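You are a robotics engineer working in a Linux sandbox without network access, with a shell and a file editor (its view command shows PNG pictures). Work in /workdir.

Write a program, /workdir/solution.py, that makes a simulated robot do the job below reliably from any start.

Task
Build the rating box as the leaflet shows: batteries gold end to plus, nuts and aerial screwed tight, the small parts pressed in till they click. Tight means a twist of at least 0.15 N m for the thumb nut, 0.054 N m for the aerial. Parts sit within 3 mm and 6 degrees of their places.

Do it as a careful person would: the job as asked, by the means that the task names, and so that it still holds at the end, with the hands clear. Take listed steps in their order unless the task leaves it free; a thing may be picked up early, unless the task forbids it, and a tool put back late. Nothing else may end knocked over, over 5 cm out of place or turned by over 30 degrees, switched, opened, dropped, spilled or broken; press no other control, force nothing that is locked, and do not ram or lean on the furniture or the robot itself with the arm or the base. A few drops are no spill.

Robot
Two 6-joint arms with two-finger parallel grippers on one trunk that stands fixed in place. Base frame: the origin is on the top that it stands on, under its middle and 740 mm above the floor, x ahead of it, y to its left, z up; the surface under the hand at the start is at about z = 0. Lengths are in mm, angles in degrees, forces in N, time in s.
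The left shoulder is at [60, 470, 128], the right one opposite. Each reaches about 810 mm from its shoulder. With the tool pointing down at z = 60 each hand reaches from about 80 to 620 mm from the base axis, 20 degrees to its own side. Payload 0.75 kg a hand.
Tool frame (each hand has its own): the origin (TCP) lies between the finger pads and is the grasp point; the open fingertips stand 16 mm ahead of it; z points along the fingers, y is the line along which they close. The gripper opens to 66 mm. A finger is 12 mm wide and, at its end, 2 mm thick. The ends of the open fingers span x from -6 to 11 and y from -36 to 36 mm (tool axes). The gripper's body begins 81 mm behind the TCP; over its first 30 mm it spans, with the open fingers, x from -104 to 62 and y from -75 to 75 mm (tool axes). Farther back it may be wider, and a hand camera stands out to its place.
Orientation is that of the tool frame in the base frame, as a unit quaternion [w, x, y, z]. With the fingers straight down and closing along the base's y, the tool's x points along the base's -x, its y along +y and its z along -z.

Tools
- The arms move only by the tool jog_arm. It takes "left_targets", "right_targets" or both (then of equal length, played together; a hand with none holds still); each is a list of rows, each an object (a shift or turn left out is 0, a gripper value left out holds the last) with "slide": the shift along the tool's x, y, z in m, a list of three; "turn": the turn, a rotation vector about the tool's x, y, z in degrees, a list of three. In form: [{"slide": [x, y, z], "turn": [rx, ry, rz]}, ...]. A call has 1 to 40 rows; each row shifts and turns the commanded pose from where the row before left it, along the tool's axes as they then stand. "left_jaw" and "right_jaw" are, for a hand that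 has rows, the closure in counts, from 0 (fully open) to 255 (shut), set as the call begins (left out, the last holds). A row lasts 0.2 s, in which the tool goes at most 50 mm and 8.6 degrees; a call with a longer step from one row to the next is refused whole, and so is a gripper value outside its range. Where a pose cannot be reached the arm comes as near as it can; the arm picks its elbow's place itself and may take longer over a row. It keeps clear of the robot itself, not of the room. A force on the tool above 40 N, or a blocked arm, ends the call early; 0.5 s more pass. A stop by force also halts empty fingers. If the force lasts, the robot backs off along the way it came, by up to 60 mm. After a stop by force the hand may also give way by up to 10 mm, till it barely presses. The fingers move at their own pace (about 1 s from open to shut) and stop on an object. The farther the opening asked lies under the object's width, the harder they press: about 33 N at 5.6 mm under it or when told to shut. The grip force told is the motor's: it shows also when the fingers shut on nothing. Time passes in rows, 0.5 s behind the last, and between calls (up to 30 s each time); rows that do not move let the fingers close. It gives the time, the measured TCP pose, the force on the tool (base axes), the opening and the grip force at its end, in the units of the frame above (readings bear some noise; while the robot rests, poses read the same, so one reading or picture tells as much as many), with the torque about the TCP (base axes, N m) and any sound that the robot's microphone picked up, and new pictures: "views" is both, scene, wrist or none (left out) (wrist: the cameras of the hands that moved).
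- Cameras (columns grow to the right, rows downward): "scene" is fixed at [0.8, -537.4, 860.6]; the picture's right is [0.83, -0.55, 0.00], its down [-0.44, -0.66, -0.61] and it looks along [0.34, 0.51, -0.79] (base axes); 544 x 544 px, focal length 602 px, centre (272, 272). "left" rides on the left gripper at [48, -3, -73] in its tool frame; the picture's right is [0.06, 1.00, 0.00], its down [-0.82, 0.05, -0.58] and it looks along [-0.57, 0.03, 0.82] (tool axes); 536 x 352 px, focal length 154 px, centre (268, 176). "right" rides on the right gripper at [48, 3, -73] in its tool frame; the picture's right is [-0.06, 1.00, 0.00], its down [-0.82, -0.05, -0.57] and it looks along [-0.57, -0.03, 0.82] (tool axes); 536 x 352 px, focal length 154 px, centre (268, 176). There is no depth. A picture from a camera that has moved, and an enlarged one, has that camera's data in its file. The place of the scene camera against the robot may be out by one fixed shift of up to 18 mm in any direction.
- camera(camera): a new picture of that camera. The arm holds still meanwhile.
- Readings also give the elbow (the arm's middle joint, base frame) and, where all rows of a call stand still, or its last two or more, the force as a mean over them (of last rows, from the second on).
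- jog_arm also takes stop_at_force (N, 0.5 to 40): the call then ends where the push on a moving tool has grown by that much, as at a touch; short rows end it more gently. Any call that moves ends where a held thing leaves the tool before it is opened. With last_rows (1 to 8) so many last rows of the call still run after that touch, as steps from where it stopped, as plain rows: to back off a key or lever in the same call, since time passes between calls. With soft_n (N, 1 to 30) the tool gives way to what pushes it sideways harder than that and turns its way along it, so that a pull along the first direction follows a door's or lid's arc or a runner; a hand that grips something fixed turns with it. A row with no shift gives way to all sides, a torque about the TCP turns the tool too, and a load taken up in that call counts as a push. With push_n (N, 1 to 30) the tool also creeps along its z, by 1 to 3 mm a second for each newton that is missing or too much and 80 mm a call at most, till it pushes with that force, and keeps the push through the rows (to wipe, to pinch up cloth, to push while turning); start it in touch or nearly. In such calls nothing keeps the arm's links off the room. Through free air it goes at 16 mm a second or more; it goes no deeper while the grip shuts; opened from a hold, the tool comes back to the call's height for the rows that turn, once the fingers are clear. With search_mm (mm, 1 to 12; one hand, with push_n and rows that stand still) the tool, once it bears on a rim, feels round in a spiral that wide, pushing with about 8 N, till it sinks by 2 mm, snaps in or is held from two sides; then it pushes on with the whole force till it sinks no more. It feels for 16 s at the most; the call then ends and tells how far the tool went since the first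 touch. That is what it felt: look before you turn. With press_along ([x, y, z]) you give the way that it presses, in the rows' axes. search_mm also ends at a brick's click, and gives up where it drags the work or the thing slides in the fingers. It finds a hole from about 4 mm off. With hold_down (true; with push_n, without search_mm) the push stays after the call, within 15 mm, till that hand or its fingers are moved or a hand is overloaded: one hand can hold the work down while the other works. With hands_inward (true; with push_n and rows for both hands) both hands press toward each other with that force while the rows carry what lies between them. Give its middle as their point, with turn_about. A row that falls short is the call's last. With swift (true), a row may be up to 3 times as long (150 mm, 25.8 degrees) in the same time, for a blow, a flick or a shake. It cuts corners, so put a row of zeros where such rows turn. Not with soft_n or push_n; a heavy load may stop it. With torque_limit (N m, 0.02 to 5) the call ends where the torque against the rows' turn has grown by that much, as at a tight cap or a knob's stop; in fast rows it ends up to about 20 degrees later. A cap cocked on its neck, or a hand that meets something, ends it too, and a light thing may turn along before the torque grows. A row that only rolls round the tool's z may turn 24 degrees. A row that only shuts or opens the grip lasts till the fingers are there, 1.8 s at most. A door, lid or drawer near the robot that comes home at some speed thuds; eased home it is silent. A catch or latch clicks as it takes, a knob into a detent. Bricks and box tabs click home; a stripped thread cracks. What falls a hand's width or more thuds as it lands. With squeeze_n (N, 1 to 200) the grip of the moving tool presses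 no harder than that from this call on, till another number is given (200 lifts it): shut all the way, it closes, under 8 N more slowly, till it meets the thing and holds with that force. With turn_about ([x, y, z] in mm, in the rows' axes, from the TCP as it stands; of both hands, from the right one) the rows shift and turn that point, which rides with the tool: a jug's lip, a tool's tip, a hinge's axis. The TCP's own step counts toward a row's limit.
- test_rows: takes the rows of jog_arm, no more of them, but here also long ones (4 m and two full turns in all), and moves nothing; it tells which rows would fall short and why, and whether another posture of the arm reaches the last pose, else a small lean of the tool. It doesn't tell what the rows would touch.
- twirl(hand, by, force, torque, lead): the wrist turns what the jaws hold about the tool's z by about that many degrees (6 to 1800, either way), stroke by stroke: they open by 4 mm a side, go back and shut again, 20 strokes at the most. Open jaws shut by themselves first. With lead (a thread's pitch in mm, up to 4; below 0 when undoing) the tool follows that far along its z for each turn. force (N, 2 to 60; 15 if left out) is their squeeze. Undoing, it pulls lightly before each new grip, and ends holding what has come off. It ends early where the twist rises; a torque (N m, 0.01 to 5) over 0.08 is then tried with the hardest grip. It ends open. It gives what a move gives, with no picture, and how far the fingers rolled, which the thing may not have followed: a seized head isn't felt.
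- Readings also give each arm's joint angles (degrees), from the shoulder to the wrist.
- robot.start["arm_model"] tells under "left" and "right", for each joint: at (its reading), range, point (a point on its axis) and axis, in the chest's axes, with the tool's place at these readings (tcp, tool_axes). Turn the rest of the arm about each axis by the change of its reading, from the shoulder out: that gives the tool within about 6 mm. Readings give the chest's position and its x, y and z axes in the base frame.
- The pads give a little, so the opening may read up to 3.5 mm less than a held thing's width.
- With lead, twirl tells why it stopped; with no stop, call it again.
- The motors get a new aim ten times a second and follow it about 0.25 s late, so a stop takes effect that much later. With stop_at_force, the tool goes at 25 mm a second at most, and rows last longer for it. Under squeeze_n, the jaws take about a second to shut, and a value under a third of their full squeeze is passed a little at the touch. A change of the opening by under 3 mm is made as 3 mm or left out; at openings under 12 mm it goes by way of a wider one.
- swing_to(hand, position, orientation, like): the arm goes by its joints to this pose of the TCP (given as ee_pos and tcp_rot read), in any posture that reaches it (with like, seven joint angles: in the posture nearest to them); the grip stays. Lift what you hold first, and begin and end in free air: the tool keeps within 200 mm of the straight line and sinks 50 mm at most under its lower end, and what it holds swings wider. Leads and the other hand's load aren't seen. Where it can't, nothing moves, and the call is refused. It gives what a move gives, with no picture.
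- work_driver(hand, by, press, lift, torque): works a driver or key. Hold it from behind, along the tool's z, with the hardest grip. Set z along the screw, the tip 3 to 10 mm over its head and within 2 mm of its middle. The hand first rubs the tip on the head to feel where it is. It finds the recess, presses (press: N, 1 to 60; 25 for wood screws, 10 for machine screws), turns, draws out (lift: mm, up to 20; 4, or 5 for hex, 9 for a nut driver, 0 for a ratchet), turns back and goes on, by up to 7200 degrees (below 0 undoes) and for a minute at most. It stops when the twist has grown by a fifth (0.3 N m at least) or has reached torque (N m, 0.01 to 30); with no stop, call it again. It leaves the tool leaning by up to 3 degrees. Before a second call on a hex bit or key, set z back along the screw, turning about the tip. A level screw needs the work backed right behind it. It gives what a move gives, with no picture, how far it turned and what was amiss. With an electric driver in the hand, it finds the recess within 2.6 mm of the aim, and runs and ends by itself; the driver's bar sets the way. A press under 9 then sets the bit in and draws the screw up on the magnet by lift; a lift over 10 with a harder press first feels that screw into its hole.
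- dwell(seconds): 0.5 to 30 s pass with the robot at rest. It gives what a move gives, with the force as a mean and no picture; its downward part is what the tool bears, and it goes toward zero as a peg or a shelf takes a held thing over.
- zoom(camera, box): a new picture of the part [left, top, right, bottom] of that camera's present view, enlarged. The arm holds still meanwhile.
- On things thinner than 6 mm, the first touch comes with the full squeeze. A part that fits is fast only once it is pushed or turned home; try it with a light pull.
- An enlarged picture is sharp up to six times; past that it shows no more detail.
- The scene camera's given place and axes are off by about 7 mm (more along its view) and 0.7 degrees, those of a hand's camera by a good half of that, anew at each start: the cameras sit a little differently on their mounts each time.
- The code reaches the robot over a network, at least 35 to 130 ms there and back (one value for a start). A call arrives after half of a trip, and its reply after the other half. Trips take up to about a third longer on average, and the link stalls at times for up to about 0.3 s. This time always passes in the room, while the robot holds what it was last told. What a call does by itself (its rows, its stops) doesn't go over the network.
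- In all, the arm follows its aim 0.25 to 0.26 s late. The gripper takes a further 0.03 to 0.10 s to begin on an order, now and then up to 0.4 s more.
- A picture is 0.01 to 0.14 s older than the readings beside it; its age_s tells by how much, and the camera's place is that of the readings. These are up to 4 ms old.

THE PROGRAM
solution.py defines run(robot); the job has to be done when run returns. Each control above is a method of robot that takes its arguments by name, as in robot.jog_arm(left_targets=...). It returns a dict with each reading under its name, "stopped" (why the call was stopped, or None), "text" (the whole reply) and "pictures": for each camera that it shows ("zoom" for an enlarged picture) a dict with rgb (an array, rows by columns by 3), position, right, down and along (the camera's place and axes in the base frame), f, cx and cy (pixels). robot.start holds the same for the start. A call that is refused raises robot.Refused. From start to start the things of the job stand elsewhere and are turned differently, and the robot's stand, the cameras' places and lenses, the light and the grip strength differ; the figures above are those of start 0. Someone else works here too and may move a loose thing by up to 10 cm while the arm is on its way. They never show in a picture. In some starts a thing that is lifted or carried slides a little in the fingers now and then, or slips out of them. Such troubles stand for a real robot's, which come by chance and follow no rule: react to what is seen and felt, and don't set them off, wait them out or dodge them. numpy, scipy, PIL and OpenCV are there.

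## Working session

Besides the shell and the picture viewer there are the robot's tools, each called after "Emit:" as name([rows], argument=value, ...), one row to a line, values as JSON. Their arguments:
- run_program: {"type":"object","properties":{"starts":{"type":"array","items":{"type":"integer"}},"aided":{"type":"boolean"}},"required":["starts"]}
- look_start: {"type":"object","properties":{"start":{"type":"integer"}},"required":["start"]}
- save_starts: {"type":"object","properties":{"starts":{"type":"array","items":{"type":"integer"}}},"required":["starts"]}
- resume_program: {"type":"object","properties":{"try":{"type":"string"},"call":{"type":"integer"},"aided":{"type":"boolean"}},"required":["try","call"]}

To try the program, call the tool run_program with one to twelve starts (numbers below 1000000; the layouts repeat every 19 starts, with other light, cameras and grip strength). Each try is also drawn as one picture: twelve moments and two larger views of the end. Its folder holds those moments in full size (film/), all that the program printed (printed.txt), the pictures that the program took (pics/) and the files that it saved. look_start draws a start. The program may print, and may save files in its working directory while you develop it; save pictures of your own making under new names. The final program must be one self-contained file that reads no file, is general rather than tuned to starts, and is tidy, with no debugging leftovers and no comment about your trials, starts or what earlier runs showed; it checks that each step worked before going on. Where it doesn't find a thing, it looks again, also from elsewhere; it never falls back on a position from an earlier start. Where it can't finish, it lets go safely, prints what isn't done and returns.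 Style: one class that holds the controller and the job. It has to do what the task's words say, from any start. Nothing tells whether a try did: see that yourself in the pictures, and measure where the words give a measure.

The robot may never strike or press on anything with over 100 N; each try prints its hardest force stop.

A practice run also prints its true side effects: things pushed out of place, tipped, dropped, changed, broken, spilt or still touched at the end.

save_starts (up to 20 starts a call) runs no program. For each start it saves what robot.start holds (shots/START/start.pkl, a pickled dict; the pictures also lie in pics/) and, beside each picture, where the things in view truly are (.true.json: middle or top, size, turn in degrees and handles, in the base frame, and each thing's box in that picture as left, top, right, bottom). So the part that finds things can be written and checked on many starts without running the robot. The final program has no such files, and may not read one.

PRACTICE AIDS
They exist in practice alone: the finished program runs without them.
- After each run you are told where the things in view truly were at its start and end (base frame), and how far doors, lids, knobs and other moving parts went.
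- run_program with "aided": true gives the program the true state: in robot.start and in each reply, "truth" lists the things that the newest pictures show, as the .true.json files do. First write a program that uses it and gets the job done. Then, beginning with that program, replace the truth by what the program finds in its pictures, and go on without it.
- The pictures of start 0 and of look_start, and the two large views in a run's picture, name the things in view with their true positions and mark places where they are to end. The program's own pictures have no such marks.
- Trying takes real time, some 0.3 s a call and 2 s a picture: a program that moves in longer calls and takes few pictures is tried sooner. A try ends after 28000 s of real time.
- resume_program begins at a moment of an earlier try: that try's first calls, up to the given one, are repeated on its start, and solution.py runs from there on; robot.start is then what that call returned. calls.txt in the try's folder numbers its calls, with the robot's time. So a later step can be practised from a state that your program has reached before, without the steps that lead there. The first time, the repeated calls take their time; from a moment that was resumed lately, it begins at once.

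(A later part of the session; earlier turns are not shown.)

```bash
cd /workdir; cat src/b_shapes.py
```

```text
# ---------------------------------------------------------------- shapes


def block(colour, x, y, z, edges="tv"):
    """A box. Its edges to look for: t top rim, b bottom rim, v uprights, h rim of a hole."""
    low, high = np.array([x, y, z], float).T
    return SimpleNamespace(round=False, low=low, high=high, colour=colour, edges=edges)


def drum(colour, radius, z, edges="tbv", at=(0.0, 0.0)):
    """A cylinder along z."""
    solid = block(colour, (at[0] - radius, at[0] + radius), (at[1] - radius, at[1] + radius), z, edges)
    solid.round, solid.radius, solid.centre = True, radius, np.array(at, float)
    return solid


def about(middle, half):
    return middle - half, middle + half


def on(height):
    """The z range of a mark or a hole drawn on a face."""
    return height - 0.5, height + 0.02


def corners(low, high):
    return np.array([(x, y, z) for x in (low[0], high[0]) for y in (low[1], high[1]) for z in (low[2], high[2])])


def rim_points(solid, top):
    """Points whose hull is the solid, cut off at this height."""
    if not solid.round:
        return corners(solid.low, (*solid.high[:2], top))
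    angles = np.linspace(0, 2 * math.pi, 12, endpoint=False)
    rim = solid.centre + solid.radius * np.column_stack([np.cos(angles), np.sin(angles)])
    return np.array([(*point, z) for point in rim for z in (solid.low[2], top)])


def bounds(shape):
    return np.min([solid.low for solid in shape], 0), np.max([solid.high for solid in shape], 0)


def first_hit(shape, origins, rays):
    """How many ray lengths away each ray enters the shape (inf if never), and which solid."""
    rays = np.where(np.abs(rays) < 1e-9, 1e-9, rays)
    origins = np.broadcast_to(origins, rays.shape)
    depths = np.empty((len(shape), len(rays)))
    for index, solid in enumerate(shape):
        one, two = (solid.low - origins) / rays, (solid.high - origins) / rays
        enter, leave = np.minimum(one, two).max(1), np.maximum(one, two).min(1)
        if solid.round:
            offset = origins[:, :2] - solid.centre
            square = (rays[:, :2] ** 2).sum(1)
            middle = -(offset * rays[:, :2]).sum(1) / square
            half = np.sqrt(np.maximum(middle ** 2 - ((offset ** 2).sum(1) - solid.radius ** 2) / square, 0))
            enter, leave = np.maximum(enter, middle - half), np.minimum(leave, middle + half)
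        depths[index] = np.where((leave > enter) & (leave > 0), enter, np.inf)
    return depths.min(0), depths.argmin(0)


def hidden(shape, points, eye):
    """Which points the shape hides from the eye, all in the shape's frame."""
    rays = points - eye
    return first_hit(shape, eye, rays)[0] < 1 - 0.7 / np.linalg.norm(rays, axis=1)


def distance_to(shape, points):
    """The distance of each point from the shape, below zero inside it."""
    nearest = np.full(len(points), np.inf)
    for solid in shape:
        gaps = np.maximum(solid.low - points, points - solid.high)
        if solid.round:
            gaps = np.column_stack([np.hypot(*(points[:, :2] - solid.centre).T) - solid.radius, gaps[:, 2]])
        nearest = np.minimum(nearest, np.linalg.norm(np.maximum(gaps, 0), axis=1) + np.minimum(gaps.max(1), 0))
    return nearest


def along_line(start, end, step):
    """Points along a line, each followed by the line's direction."""
    start, end = np.asarray(start, float), np.asarray(end, float)
    length = norm(end - start)
    count = int(np.clip(length / step, 1, 60))
    shares = (np.arange(count)[:, None] + 0.5) / count
    return np.hstack([start + shares * (end - start), np.tile((end - start) / length, (count, 1))])


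def outline(shape, eye, step):
    """Points and directions along the edges that the eye can see, in the shape's frame."""
    lines = [np.empty((0, 6))]
    for solid in shape:
        rims = [z for flag, z in (("t", solid.high[2]), ("h", solid.high[2]), ("b", solid.low[2])) if flag in solid.edges]
        if solid.round:
            way = eye[:2] - solid.centre
            facing = math.atan2(way[1], way[0])
            arc = 1.7 if "h" in solid.edges else math.pi
            count = int(np.clip(2 * arc * solid.radius / step, 6, 48))
            angles = facing + arc * (2 * (np.arange(count) + 0.5) / count - 1)
            cos, sin, zero = np.cos(angles), np.sin(angles), np.zeros(count)
            lines += [np.column_stack([solid.centre[0] + solid.radius * cos, solid.centre[1] + solid.radius * sin,
                                       zero + z, -sin, cos, zero]) for z in rims]
            graze = math.acos(min(1.0, solid.radius / norm(way)))
            feet = [solid.centre + solid.radius * np.array([math.cos(angle), math.sin(angle)])
                    for angle in (facing - graze, facing + graze)]
        else:
            feet = corners(solid.low, solid.high)[[0, 2, 6, 4], :2]
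            lines += [along_line((*feet[i - 1], z), (*feet[i], z), step) for z in rims for i in range(4)]
        if "v" in solid.edges:
            lines += [along_line((*foot, solid.low[2]), (*foot, solid.high[2]), step) for foot in feet]
    lines = np.vstack(lines)
    return lines[~hidden(shape, lines[:, :3], eye)]


def finger_edges(opening):
    """The edges of both fingers that show against the table, in the tool's frame."""
    lines = []
    for side in (-1, 1):
        for start, end, step in (((9.3, 2.8, 13.7), (15.2, 16.2, -16.2), 2.0), ((7.4, -0.1, 16.0), (0.5, -0.1, 16.0), 1.0),
                                 ((-2.1, 0.2, 13.0), (-17.7, 4.6, -29.7), 2.5)):
            ends = (np.array([start, end]) + (0, opening / 2, 0)) * (1, side, 1)
            lines.append(along_line(*ends, step))
    return np.vstack(lines)


def finger_core(lines, opening):
    """For each point on a finger's edge, a point well inside that finger."""
    return np.column_stack([np.full(len(lines), 2.0), np.sign(lines[:, 1]) * (opening / 2 + 6), np.full(len(lines), -8.0)])


def finger_slices(opening, side, heights):
    """The corners of a finger's cross sections at these z of the tool."""
    points = []
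    for z in heights:
        back = FINGERTIP - z
        points += [(x, side * (opening / 2 + y), z) for x in (-1.0 - 0.365 * back, 8.9 + 0.2 * back)
                   for y in (0.1 * back, 1.8 + 0.447 * back)]
    return np.array(points)


def finger_root(opening, side):
    return corners((-30.0, opening / 2 + 6, -62.0), (28.0, opening / 2 + 60, -44.0)) * (1, side, 1)


def gripper_points(opening):
    """Points on the fingers, the gripper's body and the camera, in the tool's frame."""
    parts = []
    for side in (-1, 1):
        slices = finger_slices(opening, side, (16, 13, 10, 6, 2, -3, -9, -16, -24, -33, -44))
        parts += [slices, (slices[0::4] + slices[2::4]) / 2, (slices[1::4] + slices[3::4]) / 2,
                  np.clip(finger_root(opening, side), -75, 75)]
    body = np.mgrid[-104:62.1:16.6, -75:75.1:18.75, -111:-80:30].reshape(3, -1).T
    wrist = np.mgrid[-45:46:45, -45:46:45, -240:-139:50].reshape(3, -1).T
    return np.vstack(parts + [body, wrist, [(55, 0, -68)]])


# ---------------------------------------------------------------- the things of the job

DECK = 9.3  # top of the chassis plate
ROOF = 43.7  # top of the hood, from its own foot
STUDS = (-152.0, 152.0)
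CELLS = (-108.1, -44.1)
BUTTON_COLOURS = ("red", "orange", "yellow", "green", "blue")
BUTTON_HOLES = tuple(-74.0 + 35.0 * index for index in range(5))
ROW = 4.0  # y of the hood's row of holes
KNOB_SHAFT, LENS_HOLE, AERIAL_STUD = -113.3, 98.0, 122.0

SHAPES = {
    "chassis": [block("dark", (-172, 172), (-36, 36), (0, DECK))]
    + [block("dark", about(x, 12), (-24.7, 24.7), (DECK, 12.2), "") for x in STUDS]
    + [drum("metal", 3.0, (12, 64.2), "v", (x, 0)) for x in STUDS]
    + [drum("pale", 4.1, (DECK, 20), "tv", (x, y)) for x in (16, 104) for y in (-14, 14)]
    + [drum("pale", 2.0, (20, 26), "v", at) for at in ((16, -14), (104, 14))]
    + [block("metal", about(x + end, 1.6), (-6.3, 6.3), (DECK, 24.7), "t") for x in CELLS for end in (-27.4, 27.4)]
    + [block("red", about(x + 20.8, 4.4), about(-16, 4.4), on(DECK), "t") for x in CELLS],
    "hood": [block("pale", (-167.2, 167.2), (-28.1, 28.1), (0, ROOF))]
    + [drum("dark", 10.1, on(ROOF), "h", (x, ROW)) for x in BUTTON_HOLES]
    + [drum("dark", 3.3, on(ROOF), "h", (x, 0)) for x in STUDS]
    + [drum("dark", 4.6, on(ROOF), "h", (LENS_HOLE, ROW)),
       drum("brass", 2.5, (ROOF, 53), "v", (AERIAL_STUD, ROW)),
       drum("metal", 2.85, (ROOF, 55), "tv", (KNOB_SHAFT, ROW)),
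       block("dark", (-91.3, 83.3), (-24, -13.4), on(ROOF), "t")],
    "leaflet": [block("pale", (-260, 0), (-165, 165), (-3, 0), "t")],
    "board": [block("green", (-52, 52), (-21, 21), (0, 2), "t"),
              drum("any", 2.6, on(2), "h", (-44, -14)), drum("any", 2.6, on(2), "h", (44, 14)),
              block("dark", (-32, -8), (-5.3, 5.3), (2, 8), "t"),
              block("dark", about(2, 6), (-6, 6), (2, 3.5), "t"),
              drum("dark", 6.2, (2, 8), "tbv", (28, 0))],
    "battery": [drum("blue", 7, (-25, 10)), drum("brass", 7, (10, 25), "tv")],
    "radio": [block("dark", (-9.7, 9.7), (-3.1, 3.1), (0, 6), ""), block("blue", (-13, 13), (-11, 11), (6, 8), "tb"),
              block("metal", (-12.15, 12.15), (-10.1, 10.1), (8, 16), "tv")],
    "buzzer": [drum("dark", 3.4, (0, 5.4), "v"), drum("dark", 8.8, (5.4, 15)), drum("pale", 1.7, on(15), "t")],
    "nut": [drum("brass", 7.1, (0, 7.3), "v"), drum("brass", 10.8, (7.3, 18)), drum("any", 2.8, on(18), "t")],
    "knob": [drum("dark", 10.3, (0, 17.6), "tv"), drum("pale", 8.2, (17.6, 18.3), "t")],
    "lens": [drum("dark", 4.3, (1, 5), "bv"), drum("pale", 8.1, (5, 19), "bv")],
    "aerial": [drum("dark", 7.3, (0, 20), "tv"), drum("dark", 3.5, (20, 75), "tv")],
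    "mast": [drum("dark", 60, (0, 50)), drum("dark", 42, (50, 900))],
    "arm base": [drum("dark", 108, (0, 22)), drum("dark", 72, (22, 170))],
}
SHAPES.update({colour: [drum(colour, 9.5, (0, 11), "v"), drum(colour, 13.2, (11, 19.3)), drum(colour, 10.5, (19.3, 23.6), "t")]
               for colour in BUTTON_COLOURS})

OWN_COLOUR = {"chassis": "dark", "hood": "pale", "leaflet": "pale", "board": "green", "battery": "blue", "radio": "pale",
              "buzzer": "dark", "nut": "brass", "knob": "dark", "lens": "pale", "aerial": "dark",
              **{colour: colour for colour in BUTTON_COLOURS}}
LARGE = ("chassis", "hood", "leaflet")
ROUND = ("battery", "buzzer", "nut", "knob", "lens", "aerial") + BUTTON_COLOURS
PARTS = ("battery", "battery", "board", "radio", "buzzer", "nut", "nut") + BUTTON_COLOURS + ("knob", "lens", "aerial")
LAID_OUT = {"leaflet": pose(z=1, ry=62), "board": pose(z=18), "battery": pose(z=15, ry=80), "lens": pose(z=20, rx=180),
            "aerial": pose(z=4)}
```

```bash
cd /workdir; cat src/c_vision.py
```

```text
# ---------------------------------------------------------------- pictures

COLOURS = ("any", "dark", "pale", "metal", "red", "orange", "yellow", "brass", "green", "blue", "wood")
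TABLE_X, TABLE_Y = (-70.0, 760.0), (-570.0, 570.0)  # where things are looked for


def ramp(values, none, full):
    return np.clip((values - none) / (full - none), 0, 1)


def colour_maps(rgb, free):
    """How well each pixel fits each colour, judged against the wood of the table."""
    hue, saturation, value = cv2.split(cv2.cvtColor(rgb / 255, cv2.COLOR_RGB2HSV))
    woody = free & (np.abs(hue - 33) < 13) & (saturation > 0.4) & (value > 0.18)
    wood_hue, wood_value = 33.0, 0.55
    if woody.mean() > 0.03:
        wood_hue, wood_value = np.median(hue[woody]), np.median(value[woody])
    tint, light = wrap(hue - wood_hue), value / wood_value

    def band(low, high, soft):
        return ramp(tint, low - soft, low) * ramp(tint, high + soft, high)

    lit = ramp(light, 0.12, 0.25)
    grey = ramp(saturation, 0.45, 0.3)
    vivid = ramp(saturation, 0.62, 0.75) * lit
    maps = {
        "any": np.full_like(hue, 0.8),
        "dark": np.maximum(ramp(light, 0.5, 0.33), grey * ramp(light, 0.85, 0.6)),
        "pale": grey * ramp(light, 0.45, 0.7),
        "metal": np.maximum(grey * ramp(light, 0.3, 0.5), 0.4),
        "red": band(-45, -22, 6) * ramp(saturation, 0.4, 0.6) * lit,
        "orange": band(-16, -7, 4) * vivid * ramp(light, 0.5, 0.8),
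        "yellow": band(8, 22, 4) * vivid * ramp(light, 0.7, 1.1),
        "brass": band(7, 22, 4) * vivid,
        "green": band(70, 140, 20) * ramp(saturation, 0.25, 0.45) * lit,
        "blue": ramp(np.abs(wrap(hue - 228)), 45, 25) * ramp(saturation, 0.3, 0.5),
        "wood": band(-5, 9, 4) * ramp(saturation, 0.22, 0.35) * ramp(light, 0.3, 0.45),
    }
    return np.array([maps[name] for name in COLOURS], np.float32)


def project(picture, points):
    """Columns and rows of points in the base frame; far outside for those behind the camera."""
    local = carry(inverse(picture.camera), points)
    depth = np.where(local[..., 2:] > 5, local[..., 2:], 1e-3)
    return local[..., :2] / depth * picture.focus + picture.centre


def rays_through(picture, pixels):
    """Directions in the base frame, one mm of depth long."""
    return np.column_stack([(pixels - picture.centre) / picture.focus, np.ones(len(pixels))]) @ picture.camera[:3, :3].T


def pixel_at(image, pixels):
    """Row and column of the nearest pixels, and whether they lie in the picture."""
    height, width = image.shape[-2:]
    columns, rows = np.moveaxis(np.rint(np.clip(pixels, -9, 9999)).astype(int), -1, 0)
    inside = (columns > 1) & (columns < width - 2) & (rows > 1) & (rows < height - 2)
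    return rows * inside, columns * inside, inside


def in_view(picture, points):
    rows, columns, inside = pixel_at(picture.free, project(picture, points))
    return inside & picture.free[rows, columns]


def blot(mask, picture, points, margin):
    """Clears the mask where the hull of these points shows."""
    hull = cv2.convexHull(np.clip(project(picture, points), -3e4, 3e4).astype(np.int32))
    layer = cv2.fillConvexPoly(np.zeros(mask.shape, np.uint8), hull, 1)
    mask &= cv2.polylines(layer, [hull], True, 1, max(1, int(2 * margin))) == 0


def displaced(placed, change):
    """A pose shifted, and turned about its own origin, along the axes of its parent."""
    out = placed.copy()
    out[:3, 3] += change[:3]
    out[:3, :3] = rotation(change[3:]) @ placed[:3, :3]
    return out


def pattern_of(shape, hit, solid, points):
    """Sample points with the colours to expect there, from a grid of rays cast at a shape.

    A fringe of rays that missed is kept too, with the colour index -1.
    """
    fringe = cv2.dilate(hit.astype(np.uint8), np.ones((5, 5))).astype(bool) & ~hit
    colours = np.where(hit, np.array([COLOURS.index(part.colour) for part in shape])[solid], -1)
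    keep = (hit | fringe) & (colours != 0)
    points, colours = points[keep], colours[keep]
    chosen = np.concatenate([np.flatnonzero(colours == colour)[::1 + (colours == colour).sum() // 110]
                             for colour in np.unique(colours)])
    counts = np.bincount(colours + 1)[colours[chosen] + 1]
    weights = counts ** 0.35 / np.bincount(colours[chosen] + 1)[colours[chosen] + 1]
    return SimpleNamespace(points=points[chosen], colours=colours[chosen], weights=weights / weights.sum())


def pattern_from_above(shape, rest):
    """The pattern of a shape that lies in this pose, as seen from straight above."""
    box = carry(rest, corners(*bounds(shape)))
    step = max(np.sqrt(np.ptp(box[:, 0]) * np.ptp(box[:, 1])) / 60, 1.6)
    low, high = box.min(0) - 3 * step, box.max(0) + 3 * step
    xs, ys = np.mgrid[low[0]:high[0]:step, low[1]:high[1]:step]
    origins = np.column_stack([xs.ravel(), ys.ravel(), np.full(xs.size, 500.0)])
    depth, solid = first_hit(shape, carry(inverse(rest), origins), np.tile(-rest[2, :3], (xs.size, 1)))
    hit = np.isfinite(depth).reshape(xs.shape)
    heights = np.where(hit, 500 - depth.reshape(xs.shape), 0).astype(np.float32)
    heights = np.where(hit, heights, cv2.dilate(heights, np.ones((5, 5))))
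    return pattern_of(shape, hit, solid.reshape(xs.shape), np.dstack([xs, ys, heights]))


def pattern_in(picture, shape, placed):
    """The pattern of a shape as this picture would show it, or None if it is out of view."""
    box = project(picture, carry(placed, corners(*bounds(shape))))
    size = np.array(picture.free.shape[::-1])
    low, high = np.maximum(box.min(0), -0.1 * size), np.minimum(box.max(0), 1.1 * size)
    if (high - low < 3).any():
        return None
    step = max(math.sqrt(np.prod(high - low)) / (24 if len(shape) < 4 else 70), 1.0)
    columns, rows = np.mgrid[low[0] - 3 * step:high[0] + 3 * step:step, low[1] - 3 * step:high[1] + 3 * step:step]
    rays = rays_through(picture, np.column_stack([columns.ravel(), rows.ravel()]))
    eye = picture.camera[:3, 3]
    depth, solid = first_hit(shape, carry(inverse(placed), eye), rays @ placed[:3, :3])
    hit = np.isfinite(depth).reshape(rows.shape)
    if hit.sum() < 12:
        return None
    depth = np.where(hit, depth.reshape(rows.shape), 0).astype(np.float32)
    depth = np.where(hit, depth, cv2.dilate(depth, np.ones((5, 5))))
    return pattern_of(shape, hit, solid.reshape(rows.shape), eye + rays.reshape(*rows.shape, 3) * depth[..., None])


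def likeness(picture, pattern, points, surround):
    """How well the picture shows the pattern at each of these sets of points, from 0 to 1."""
    rows, columns, inside = pixel_at(picture.free, project(picture, points))
    fits = np.where(pattern.colours < 0, surround[rows, columns], picture.colours[pattern.colours, rows, columns])
    return np.where(inside & picture.free[rows, columns], fits, 0.5) @ pattern.weights


def best_change(picture, pattern, origin, spread, surround):
    """The likeliest displacement of a pattern within a covariance, by narrowing down random draws."""
    chance = np.random.default_rng(0)
    values, vectors = np.linalg.eigh(spread)
    scale = vectors * np.sqrt(np.maximum(values, 0))
    middle, width = np.zeros(6), 1.3 * np.eye(6)
    for count in (500, 200, 150, 100):
        draws = np.vstack([middle, middle + chance.standard_normal((count, 6)) @ width.T])
        changes = draws @ scale.T
        turns = Rotation.from_rotvec(changes[:, 3:], degrees=True).as_matrix()
        points = (pattern.points - origin) @ turns.transpose(0, 2, 1) + origin + changes[:, None, :3]
        scores = likeness(picture, pattern, points, surround)
        best = np.argsort(0.002 * (draws ** 2).sum(1) - scores)[:14]
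        middle = draws[best[0]]
        width = np.linalg.cholesky(0.7 * np.cov(draws[best].T) + 0.06 * width @ width.T)
    return changes[best[0]], scores[best[0]]


def edge_offsets(picture, points, directions, reach):
    """For points on edges: the image normals, and how far along them and how clear the edge is."""
    pixels = project(picture, points)
    tangents = project(picture, points + 0.01 * directions) - pixels
    tangents /= np.linalg.norm(tangents, axis=1, keepdims=True) + 1e-12
    normals = tangents[:, ::-1] * (1, -1)
    steps = np.arange(-math.ceil(reach) - 1, math.ceil(reach) + 1.1, 0.5)
    profile = 0
    for aside in (-1.3, 0.0, 1.3):
        at = (pixels[:, None] + steps[:, None] * normals[:, None] + aside * tangents[:, None]).astype(np.float32)
        profile = profile + cv2.remap(picture.rgb, at[..., 0], at[..., 1], cv2.INTER_LINEAR, None, cv2.BORDER_REPLICATE) / 3
    slope = np.linalg.norm(profile[:, 2:] - profile[:, :-2], axis=2)
    strength = (slope / np.sqrt(profile[:, 1:-1].mean(2) + 12))[:, 1:-1]
    peaks = (slope[:, 1:-1] >= slope[:, :-2]) & (slope[:, 1:-1] > slope[:, 2:])
    merit = peaks * np.sqrt(np.minimum(strength, 3)) * np.exp(-0.5 * (steps[2:-2] / (0.8 * reach)) ** 2)
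    each, best = np.arange(len(points)), merit.argmax(1)
    before, top, after = (slope[each, best + shift] for shift in range(3))
    offsets = steps[best + 2] + np.clip(0.25 * (before - after) / np.minimum(before - 2 * top + after, -1e-6), -0.3, 0.3)
    return normals, offsets, ramp(strength[each, best], 0.3, 0.9) * peaks[each, best]


def fit_edges(picture, edges_at, origin, spread, change, reach):
    """Refines a displacement on the picture's edges.

    edges_at(change) gives points and directions in the base frame. The result holds the
    displacement, what the edges tell about it in information form, and the share that fits.
    """
    for reach in (reach, 0.7 * reach + 0.6, 0.4 * reach + 1.2, 0.2 * reach + 1.5, 1.8, 1.8):
        points, directions = edges_at(change)
        if len(points) < 8:
            return None
        normals, offsets, clearness = edge_offsets(picture, points, directions, reach)
        local = carry(inverse(picture.camera), points)
        pull = np.column_stack([normals, -(normals * local[:, :2]).sum(1) / local[:, 2]])
        pull = (pull * picture.focus / local[:, 2:]) @ picture.camera[:3, :3].T
        effects = np.hstack([pull, np.radians(np.cross(points - origin - change[:3], pull))])
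        wanted = offsets + effects @ change
        noise = max(0.55, reach / 3.5)
        for _ in range(3):
            weights = clearness / (noise ** 2 + (wanted - effects @ change) ** 2)
            certainty, evidence = effects.T @ (weights[:, None] * effects), effects.T @ (weights * wanted)
            change = spread @ np.linalg.solve(np.eye(6) + certainty @ spread, evidence)
    share = np.mean(np.minimum(2 * clearness, 1) * (np.abs(wanted - effects @ change) < 1.1))
    return SimpleNamespace(change=change, certainty=certainty, evidence=evidence, share=share, points=points)


def table_guesses(picture, kind, rest, allowed, surround):
    """The poses on the table at which the picture is most like this thing, lying as in rest."""
    pattern = pattern_from_above(SHAPES[kind], rest)
    own = pattern.points[pattern.colours >= 0]
    width, length = np.sort(np.ptp(own[:, :2], axis=0))
    step = np.clip(width / 5, 3.0, 16.0)
    spins = kind in ROUND and abs(rest[2, 2]) > 0.99
    yaw_step = 360.0 if spins else math.degrees(2 * step / length)
    middle = own.mean(0)
    cells = np.mgrid[TABLE_X[0]:TABLE_X[1]:step, TABLE_Y[0]:TABLE_Y[1]:step, 0:1].reshape(3, -1).T
    rows, columns, inside = pixel_at(allowed, project(picture, cells + (0, 0, middle[2])))
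    coloured = cv2.dilate(picture.colours[COLOURS.index(OWN_COLOUR[kind])] * allowed, np.ones((7, 7)))
    cells = cells[inside & allowed[rows, columns] & (coloured[rows, columns] > 0.5)]
    if not len(cells):
        return []
    yaws = np.arange(0, 360, yaw_step)
    turned = [(pattern.points - middle * (1, 1, 0)) @ rotation((0, 0, yaw)).T for yaw in yaws]
    scores = np.array([likeness(picture, pattern, cells[:, None] + points, surround) for points in turned])
    guesses = []
    while len(guesses) < 4 and scores.max() > 0.55:
        yaw, cell = np.unravel_index(scores.argmax(), scores.shape)
        guesses.append(pose(*cells[cell], rz=yaws[yaw]) @ pose(*-middle[:2]) @ rest)
        near = np.linalg.norm(cells - cells[cell], axis=1) < max(0.8 * width, 0.3 * length)
        scores[np.ix_(np.abs(wrap(yaws - yaws[yaw])) < 50, near)] = 0
    return [(guess, (0.6 * step, 0.6 * step, 0, 0, 0, 0 if spins else 0.6 * yaw_step)) for guess in guesses]
```

```bash
cd /workdir; cat src/d_class.py
```

```text
# ---------------------------------------------------------------- the controller and the job

JOINT_ERROR = (0.4, 0.4, 0.4, 2.5, 2.5, 2.5)
JOINT_PLAY = np.array([0.08, 0.12, 0.12, 0.6, 0.6, 0.4])
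JOINT_GIVE = (0.0, 0.08, 0.12, 1.2, 1.2, 0.0)
BASE_ERROR = (4.0, 4.0, 2.5)
MOUNT_ERROR = (3.5, 3.0, 4.5, 0.3, 0.3, 0.3)


class RatingBox:
    """Keeps one joint estimate of the arms' errors and the things' poses, and does the job with it."""

    def __init__(self, robot):
        self.robot = robot
        self.covariance = np.zeros((0, 0))
        self.arms = {hand: self.new_arm(hand) for hand in SIDE}
        self.things = [self.new_thing(kind) for kind in LARGE + PARTS]
        self.chassis, self.hood, self.leaflet = self.things[:3]
        self.fixtures = [(SHAPES["mast"], pose())] + [(SHAPES["arm base"], pose(*at[:2])) for at in SHOULDER.values()]
        self.sightings = []
        self.overviews = []

    def new_slot(self, deviations):
        first = len(self.covariance)
        self.covariance = block_diag(self.covariance, np.diag(np.square(deviations)))
        return slice(first, len(self.covariance))

    def new_thing(self, kind):
        return SimpleNamespace(kind=kind, shape=SHAPES[kind], parent=None, pose=None, slot=self.new_slot(np.zeros(6)),
                               fitted=False)

    def new_arm(self, hand):
        start = self.robot.start
        q = read_joints(hand, start)
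        mount = inverse(tool_at(hand, q)) @ camera_pose(start["pictures"][hand])
        return SimpleNamespace(
            q=q, aim=q - SAG * weight_torques(hand, q), lead=np.zeros(6), opening=start[hand + "_opening"],
            force=np.zeros(3), load=None, errors=np.zeros(21), given_mount=mount, seen_at=q,
            focus=start["pictures"][hand]["f"], size=np.array(start["pictures"][hand]["rgb"].shape[1::-1]),
            slot=self.new_slot(np.concatenate([JOINT_ERROR, JOINT_PLAY, JOINT_GIVE, BASE_ERROR])),
            camera=SimpleNamespace(parent=hand, pose=mount, slot=self.new_slot(MOUNT_ERROR)))

    # ------------------------------------------------------------ the estimate

    def bend(self, hand, q):
        """How far the joints truly are from these readings."""
        errors = self.arms[hand].errors
        return errors[:6] + errors[6:12] + errors[12:18] * weight_torques(hand, q)

    def locate(self, frame):
        """The true pose of a hand, camera or thing, and how it moves with each estimated error."""
        effects = np.zeros((6, len(self.covariance)))
        if frame is None:
            return np.eye(4), effects
        if isinstance(frame, str):
            arm = self.arms[frame]
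            q = arm.q + self.bend(frame, arm.q)
            joints = joint_effects(frame, q)
            effects[:, arm.slot] = np.hstack([joints, joints, joints * weight_torques(frame, arm.q), np.eye(6, 3)])
            return shifted(tool_at(frame, q), *arm.errors[18:]), effects
        parent, effects = self.locate(frame.parent)
        placed = parent @ frame.pose
        effects = levered(effects, placed[:3, 3] - parent[:3, 3])
        effects[:, frame.slot] += np.kron(np.eye(2), parent[:3, :3])
        return placed, effects

    def where(self, frame):
        return self.locate(frame)[0]

    def known(self):
        return [thing for thing in self.things if thing.pose is not None]

    def put(self, thing, parent, placed, deviations):
        """Starts a new estimate of a thing's pose in its parent's frame."""
        thing.parent, thing.pose = parent, placed
        self.covariance[thing.slot] = 0
        self.covariance[:, thing.slot] = 0
        self.loosen(thing, deviations)

    def loosen(self, thing, deviations):
        self.covariance[thing.slot, thing.slot] += np.diag(np.square(deviations))

    def rattle(self, hand, kept):
        """Forgets all but this share of where the joints lie within their play."""
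        arm = self.arms[hand]
        play = slice(arm.slot.start + 6, arm.slot.start + 12)
        arm.errors[6:12] *= kept
        self.covariance[play] *= kept
        self.covariance[:, play] *= kept
        self.covariance[play, play] += np.diag((1 - kept ** 2) * JOINT_PLAY ** 2)

    def against_camera(self, picture, frame):
        """A frame's pose, and its movement relative to the picture's camera for each estimated error."""
        picture.camera, camera_effects = self.locate(self.arms[picture.hand].camera)
        placed, effects = self.locate(frame)
        return placed, effects - levered(camera_effects, placed[:3, 3] - picture.camera[:3, 3])

    def absorb(self, effects, fit, floor, final=True):
        """Takes an edge fit into the estimate; floor is the covariance that no fit gets below."""
        damping = np.linalg.inv(np.eye(6) + fit.certainty @ floor)
        certainty, evidence = damping @ fit.certainty, damping @ fit.evidence
        shared = self.covariance @ effects.T
        gain = shared @ np.linalg.inv(np.eye(6) + certainty @ effects @ shared)
        change = gain @ evidence
        for arm in self.arms.values():
            arm.errors += change[arm.slot]
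        for frame in self.known() + [arm.camera for arm in self.arms.values()]:
            frame.pose = displaced(frame.pose, change[frame.slot])
        if final:
            covariance = self.covariance - gain @ certainty @ shared.T
            self.covariance = (covariance + covariance.T) / 2

    # ------------------------------------------------------------ seeing

    def develop(self, hand, shot):
        """Turns a hand camera's shot into a picture to measure in."""
        arm = self.arms[hand]
        arm.q = joints_at(hand, camera_pose(shot) @ inverse(arm.given_mount), arm.q)
        self.rattle(hand, math.exp(-norm(arm.q - arm.seen_at) / 150 - 0.002))
        arm.seen_at = arm.q
        rgb = cv2.GaussianBlur(shot["rgb"].astype(np.float32), (0, 0), 0.8)
        picture = SimpleNamespace(hand=hand, rgb=rgb, focus=shot["f"], centre=np.array([shot["cx"], shot["cy"]]) - 0.5,
                                  camera=arm.camera.pose, free=np.ones(rgb.shape[:2], bool))
        for side in (-1, 1):
            blot(picture.free, picture, finger_slices(arm.opening, side, (16, -44)), 1 + picture.focus / 150)
            blot(picture.free, picture, finger_root(arm.opening, side), 4)
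        picture.camera = self.where(arm.camera)
        picture.colours = colour_maps(rgb, picture.free)
        return picture

    def measure_mount(self, pictures):
        """Finds where a camera sits on its hand, from pictures of the fingers at different openings."""
        camera = self.arms[pictures[0][0].hand].camera
        shifts = np.mgrid[-14:14.1:1.4, -11.2:11.3:1.4, -16.8:16.9:1.4].reshape(3, -1).T
        contrast = 0
        for picture, opening in pictures:
            picture.camera = camera.pose
            lines = finger_edges(opening)[::2]
            normals = edge_offsets(picture, lines[:, :3], lines[:, 3:], 1)[0]
            normals *= np.sign(((project(picture, lines[:, :3]) - project(picture, finger_core(lines, opening))) * normals)
                               .sum(1, keepdims=True))
            pixels = project(picture, lines[:, :3] - shifts[:, None])
            light = np.log(picture.rgb.mean(2) + 10)
            outside, inside = (light[pixel_at(light, pixels + 4 * way * normals)[:2]] for way in (1, -1))
            contrast = contrast + np.clip(outside - inside, -0.5, 0.5).mean(1)
        self.put(camera, camera.parent, shifted(camera.pose, *shifts[contrast.argmax()]), MOUNT_ERROR)
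        for reach, (picture, opening) in [(5, pictures[0]), (5, pictures[1])] * 2 + [(2, each) for each in pictures]:
            tool, effects = self.against_camera(picture, picture.hand)
            lines = finger_edges(opening)

            def edges_at(change):
                moved = displaced(tool, change)
                return carry(moved, lines[:, :3]), lines[:, 3:] @ moved[:3, :3].T

            fit = fit_edges(picture, edges_at, tool[:3, 3], effects @ self.covariance @ effects.T, np.zeros(6), reach)
            self.absorb(effects, fit, np.diag(np.square([0.08, 0.08, 0.08, 0.15, 0.15, 0.15])), final=reach == 2)
        return fit.share > 0.6

    def blocked(self, picture, points, but):
        """Which of these points lie behind a thing other than the one named."""
        eye = picture.camera[:3, 3]
        covered = np.zeros(len(points), bool)
        pixels = project(picture, points)
        for thing in self.known():
            if thing is not but:
                placed = self.where(thing)
                box = project(picture, carry(placed, corners(*bounds(thing.shape))))
                if (box.max(0) > pixels.min(0)).all() and (box.min(0) < pixels.max(0)).all():
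                    covered |= hidden(thing.shape, carry(inverse(placed), points), carry(inverse(placed), eye))
        return covered

    def surround(self, picture, kind):
        own = picture.colours[COLOURS.index(OWN_COLOUR[kind])]
        return np.maximum(picture.colours[-1], 0.7) * (1 - own)

    def match(self, picture, thing, placed, spread):
        """Looks for a thing's colours near a pose. Gives the displacement, a score and the share in view."""
        pattern = pattern_in(picture, thing.shape, placed)
        if pattern is None:
            return np.zeros(6), 0.0, 0.0
        clear = ~self.blocked(picture, pattern.points, thing)
        if pattern.weights[clear].sum() < 0.15:
            return np.zeros(6), 0.0, 0.0
        pattern = SimpleNamespace(points=pattern.points[clear], colours=pattern.colours[clear],
                                  weights=pattern.weights[clear] / pattern.weights[clear].sum())
        change, score = best_change(picture, pattern, placed[:3, 3], spread, self.surround(picture, thing.kind))
        seen = pattern.weights @ in_view(picture, carry(displaced(placed, change) @ inverse(placed), pattern.points))
        return change, 0.5 + (score - 0.5) / max(seen, 0.3), seen * clear.mean()

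    def fit(self, picture, thing, placed, spread, change):
        """Fits a thing's edges, beginning at this displacement from a pose."""
        eye = picture.camera[:3, 3]
        scale = picture.focus / norm(placed[:3, 3] - eye)

        def edges_at(change):
            moved = displaced(placed, change)
            lines = outline(thing.shape, carry(inverse(moved), eye), min(3.5 / scale, 4.0))
            points, directions = carry(moved, lines[:, :3]), lines[:, 3:] @ moved[:3, :3].T
            keep = in_view(picture, points) & ~self.blocked(picture, points, thing)
            return points[keep], directions[keep]

        return fit_edges(picture, edges_at, placed[:3, 3], spread, change, np.clip(2.0 * scale, 3, 8))

    def track(self, picture, thing, least=0.3):
        """Measures a thing that should be in the picture. Gives True, False, or None if too little of it shows."""
        for last in (False, True):
            placed, effects = self.against_camera(picture, thing)
            spread = effects @ self.covariance @ effects.T
            change, score, seen = self.match(picture, thing, placed, spread)
            if seen < least:
                return None
            fit = self.fit(picture, thing, placed, spread, change) if score > 0.6 else None
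            self.trace('track', picture, thing, locals())
            if fit is None or fit.share < 0.4:
                return False
            sight = placed[:3, 3] - picture.camera[:3, 3]
            extent = np.ptp(fit.points, axis=0).max()
            floor = np.diag(np.square([0.12] * 3 + [math.degrees(0.35 / extent) + 0.03] * 3))
            floor[:3, :3] += np.outer(sight, sight) * (0.5 * norm(sight) / picture.focus / extent) ** 2
            final = last or (norm(fit.change[:3]) < 5 and norm(fit.change[3:]) < 2)
            self.absorb(effects, fit, floor, final)
            if final:
                picture.camera = self.where(self.arms[picture.hand].camera)
                return True

    def open_table(self, picture, but=None):
        """The pixels that neither the robot nor a known thing covers."""
        allowed = picture.free.copy()
        for shape, placed in self.fixtures + [(thing.shape, self.where(thing)) for thing in self.known() if thing is not but]:
            for solid in shape[:2]:
                top = min(solid.high[2], max(picture.camera[2, 3] - 120, 60))
                blot(allowed, picture, carry(placed, rim_points(solid, top)), 0)
        return allowed

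    def spot(self, picture, thing, rests, allowed):
        """Where on the table the picture may show this thing: (score, pose), the best first."""
        found = []
        for rest in rests:
            for guess, deviations in table_guesses(picture, thing.kind, rest, allowed, self.surround(picture, thing.kind)):
                self.put(thing, None, guess, (300, 300, 0, 0, 0, 0))
                effects = self.against_camera(picture, thing)[1]
                spread = effects @ self.covariance @ effects.T
                sideways = np.eye(6)[[0, 1, 5]]
                spread -= spread @ sideways.T @ np.linalg.solve(sideways @ spread @ sideways.T + 1e-3 * np.eye(3), sideways @ spread)
                spread += np.diag(np.square(deviations))
                change, score, seen = self.match(picture, thing, guess, spread)
                fit = self.fit(picture, thing, guess, spread, change) if score > 0.6 and seen > 0.4 else None
                self.trace('spot', picture, thing, locals())
                if fit is not None:
                    flat = displaced(guess, fit.change * (1, 1, 0, 0, 0, 1))
                    found.append(((0.7 * score + 0.3 * fit.share) * (0.9 + 0.1 * seen), flat))
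                thing.pose = None
        return sorted(found, key=lambda each: -each[0])

    def trace(self, *args):
        pass
```

```bash
cd /workdir; cat dev/sv.py dev/data.py harness.py solution.py
```

```text
from data import *
from box import *
import time
np.set_printoptions(precision=2,suppress=True,linewidth=170)
def overlay(b,pic,k=1,things=None):
    im=cv2.resize(pic.rgb,None,fx=k,fy=k,interpolation=cv2.INTER_CUBIC).clip(0,255); im=(255*(im/255)**.75).astype(np.uint8)
    fr=cv2.resize(pic.free.astype(np.uint8),None,fx=k,fy=k,interpolation=cv2.INTER_NEAREST); im[cv2.morphologyEx(fr,cv2.MORPH_GRADIENT,np.ones((2,2)))>0]=(0,200,255)
    for t in things or b.known():
        W=b.where(t); eye=pic.camera[:3,3]; L=outline(t.shape,carry(inverse(W),eye),1.); P=carry(W,L[:,:3]); P=P[~b.blocked(pic,P,t)]
        for u,v in (project(pic,P)+.5)*k:
            if 0<=u<im.shape[1] and 0<=v<im.shape[0]: im[int(v),int(u)]=(255,0,255)
    return im
KIND={'rating box chassis':'chassis','circuit board':'board','rating box hood':'hood','radio module':'radio','thumb nut':'nut','volume knob':'knob','lamp lens':'lens'}
kind_of=lambda n:KIND.get(n,n.split()[0])
def truth_of(S):
    T={}
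    for h,r,p in S:
        for t in r.get('truth',[]): T[(t['name'],tuple(t['centre']))]=t
    return [(kind_of(t['name']),t) for t in T.values()]
def boot(run):
    S=shots(run); st=dict(S[0][1]); st['pictures']={'left':S[0][2],'right':S[1][2]}
    b=RatingBox(SimpleNamespace(start=st)); ops=[c[2] for c in read(run+'/calls.pkl') if c[0]=='jog_arm']
    for k,h in enumerate(SIDE):
        ps=[(b.develop(h,S[2+k+2*j][2]),ops[j][h+'_opening']) for j in(0,1)]
        ok=b.measure_mount(ps)
        if not ok: print('mount failed')
    return S,b
if __name__=='__main__':
    g,X,NOM=pickle.load(open('dev/fing2.pkl','rb')); ims=[]
    for i,run in enumerate(RUNS):
        t=time.time(); S,b=boot(run); T=truth_of(S)
        print(run[9:],[b.arms[h].camera.pose[:3,3]-NOM[h][:3]-X[2*i+k,:3] for k,h in enumerate(SIDE)],round(time.time()-t,1))
        for j in(10,17):
            h=S[j][0]; pic=b.develop(h,S[j][2])
            for th in (b.chassis,b.hood):
                t=time.time()
                if th.pose is None:
                    f=b.spot(pic,th,[pose()],b.open_table(pic)); tt=[t for k,t in T if k==th.kind][0]
                    print('  ',h,th.kind,tt['centre'][:2],tt['yaw'],[(round(float(s),2),*np.round(twist_of(p)[[0,1,5]]).astype(int).tolist()) for s,p in f],round(time.time()-t,1))
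                    if f and f[0][0]>.65: b.put(th,None,f[0][1],(30,30,.2,.05,.05,5))
                if th.pose is not None:
                    r=b.track(pic,th); print('     ',h,th.kind,r,twist_of(th.pose)[[0,1,5]],b.bend(h,b.arms[h].q))
            ims.append(overlay(b,pic))
    sheet(ims[:12],3)
import sys; sys.path[:0]=['/workdir','/workdir/src']
import glob,json,pickle,numpy as np
from PIL import Image
from harness import read
def shots(run):
    """[(hand, reply with picture rgb, kind)] of a run, start pictures first"""
    C=read(run+'/calls.pkl'); files=sorted(glob.glob(run+'/pics/*.png')); out=[]
    st=C[0][2]
    for h in('left','right'):
        p=json.load(open(f'{run}/pics/000_{h}.json')); p['rgb']=np.array(Image.open(f'{run}/pics/000_{h}.png').convert('RGB')); out.append((h,st,p))
    files=[f for f in files if '/000_' not in f]; k=0
    for name,args,r in C[1:]:
        if name in('zoom','camera'):
            p=dict(list(r['pictures'].values())[0]); p['rgb']=np.array(Image.open(files[k]).convert('RGB')); k+=1; out.append((args['camera'],r,p))
    return out
RUNS=['runs/013_start0']+[f'runs/014_start{s}' for s in(1,2,4,6,7,8,15)]
def sheet(ims,cols=2,out='v/a.png'):
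    h=max(i.shape[0] for i in ims);w=max(i.shape[1] for i in ims); W=np.zeros((h*((len(ims)+cols-1)//cols),w*cols,3),np.uint8)
    for k,i in enumerate(ims): W[h*(k//cols):h*(k//cols)+i.shape[0],w*(k%cols):w*(k%cols)+i.shape[1]]=i
    Image.fromarray(W).save(out)
"""dev only: logs every call"""
import pickle, time, numpy as np
np.set_printoptions(precision=2,suppress=True,linewidth=170)
class Log:
    def __init__(s,robot,path='calls.pkl'):
        s._r=robot; s.Refused=robot.Refused; s.start=robot.start; s.n=0; s.f=open(path,'wb'); s.t=0
        pickle.dump(('start',{},{k:v for k,v in robot.start.items() if k!='pictures'}),s.f)
    def __getattr__(s,name):
        def call(**k):
            s.n+=1; t=time.time(); r=getattr(s._r,name)(**k); s.t+=time.time()-t
            pickle.dump((name,k,{a:({c:{e:f for e,f in d.items() if e!='rgb'} for c,d in b.items()} if a=='pictures' else b) for a,b in r.items()}),s.f); s.f.flush()
            return r
        return call
def read(path):
    out=[]
    with open(path,'rb') as f:
        while True:
            try: out.append(pickle.load(f))
            except EOFError: return out
import sys; sys.path[:0]=['/workdir','/workdir/src']
from a_head import *
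from harness import *
def run(robot):
    robot=Log(robot); last=robot.start
    cmd={h:pointing_down(*last[h+'_ee_pos']) for h in SIDE}
    def far(Ts,jaw=None):
        nonlocal last
        Q={h:(joints_at(h,cmd[h]),joints_at(h,T)) for h,T in Ts.items()}
        n=max(int(max(np.abs(b-a).sum()/7.5,np.abs(b-a)[:3].sum()*12/40))+2 for a,b in Q.values()); k={}
        for h,(a,b) in Q.items():
            rows=[]
            for i in range(n):
                t=tool_at(h,a+(b-a)*(i+1)/n); d=twist_of(inverse(cmd[h])@t); cmd[h]=t; rows.append(dict(slide=list(d[:3]/1000),turn=list(d[3:])))
            k[h+'_targets']=rows+[{}]*(3 if jaw is not None else 1)
            if jaw is not None: k[h+'_jaw']=jaw
        last=robot.jog_arm(**k)
    park=lambda h:pointing_down(250,SIDE[h]*370,270)
    far({h:park(h) for h in SIDE})
    for h in SIDE: robot.zoom(camera=h,box=[134,100,402,276])
    far({h:park(h) for h in SIDE},jaw=216)
    for h in SIDE: robot.zoom(camera=h,box=[134,100,402,276])
    far({h:park(h) for h in SIDE},jaw=0)
    for h,s in SIDE.items():
        for x,y,p in ((250,370,0),(310,370,-25),(310,120,-25),(250,120,0),(160,120,10),(190,300,10)):
            far({h:pointing_down(x,s*y,270,0,p)})
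            robot.zoom(camera=h,box=[148,0,388,158])
            if (x,y) in((250,120),): robot.camera(camera=h)
        far({h:park(h)})
```

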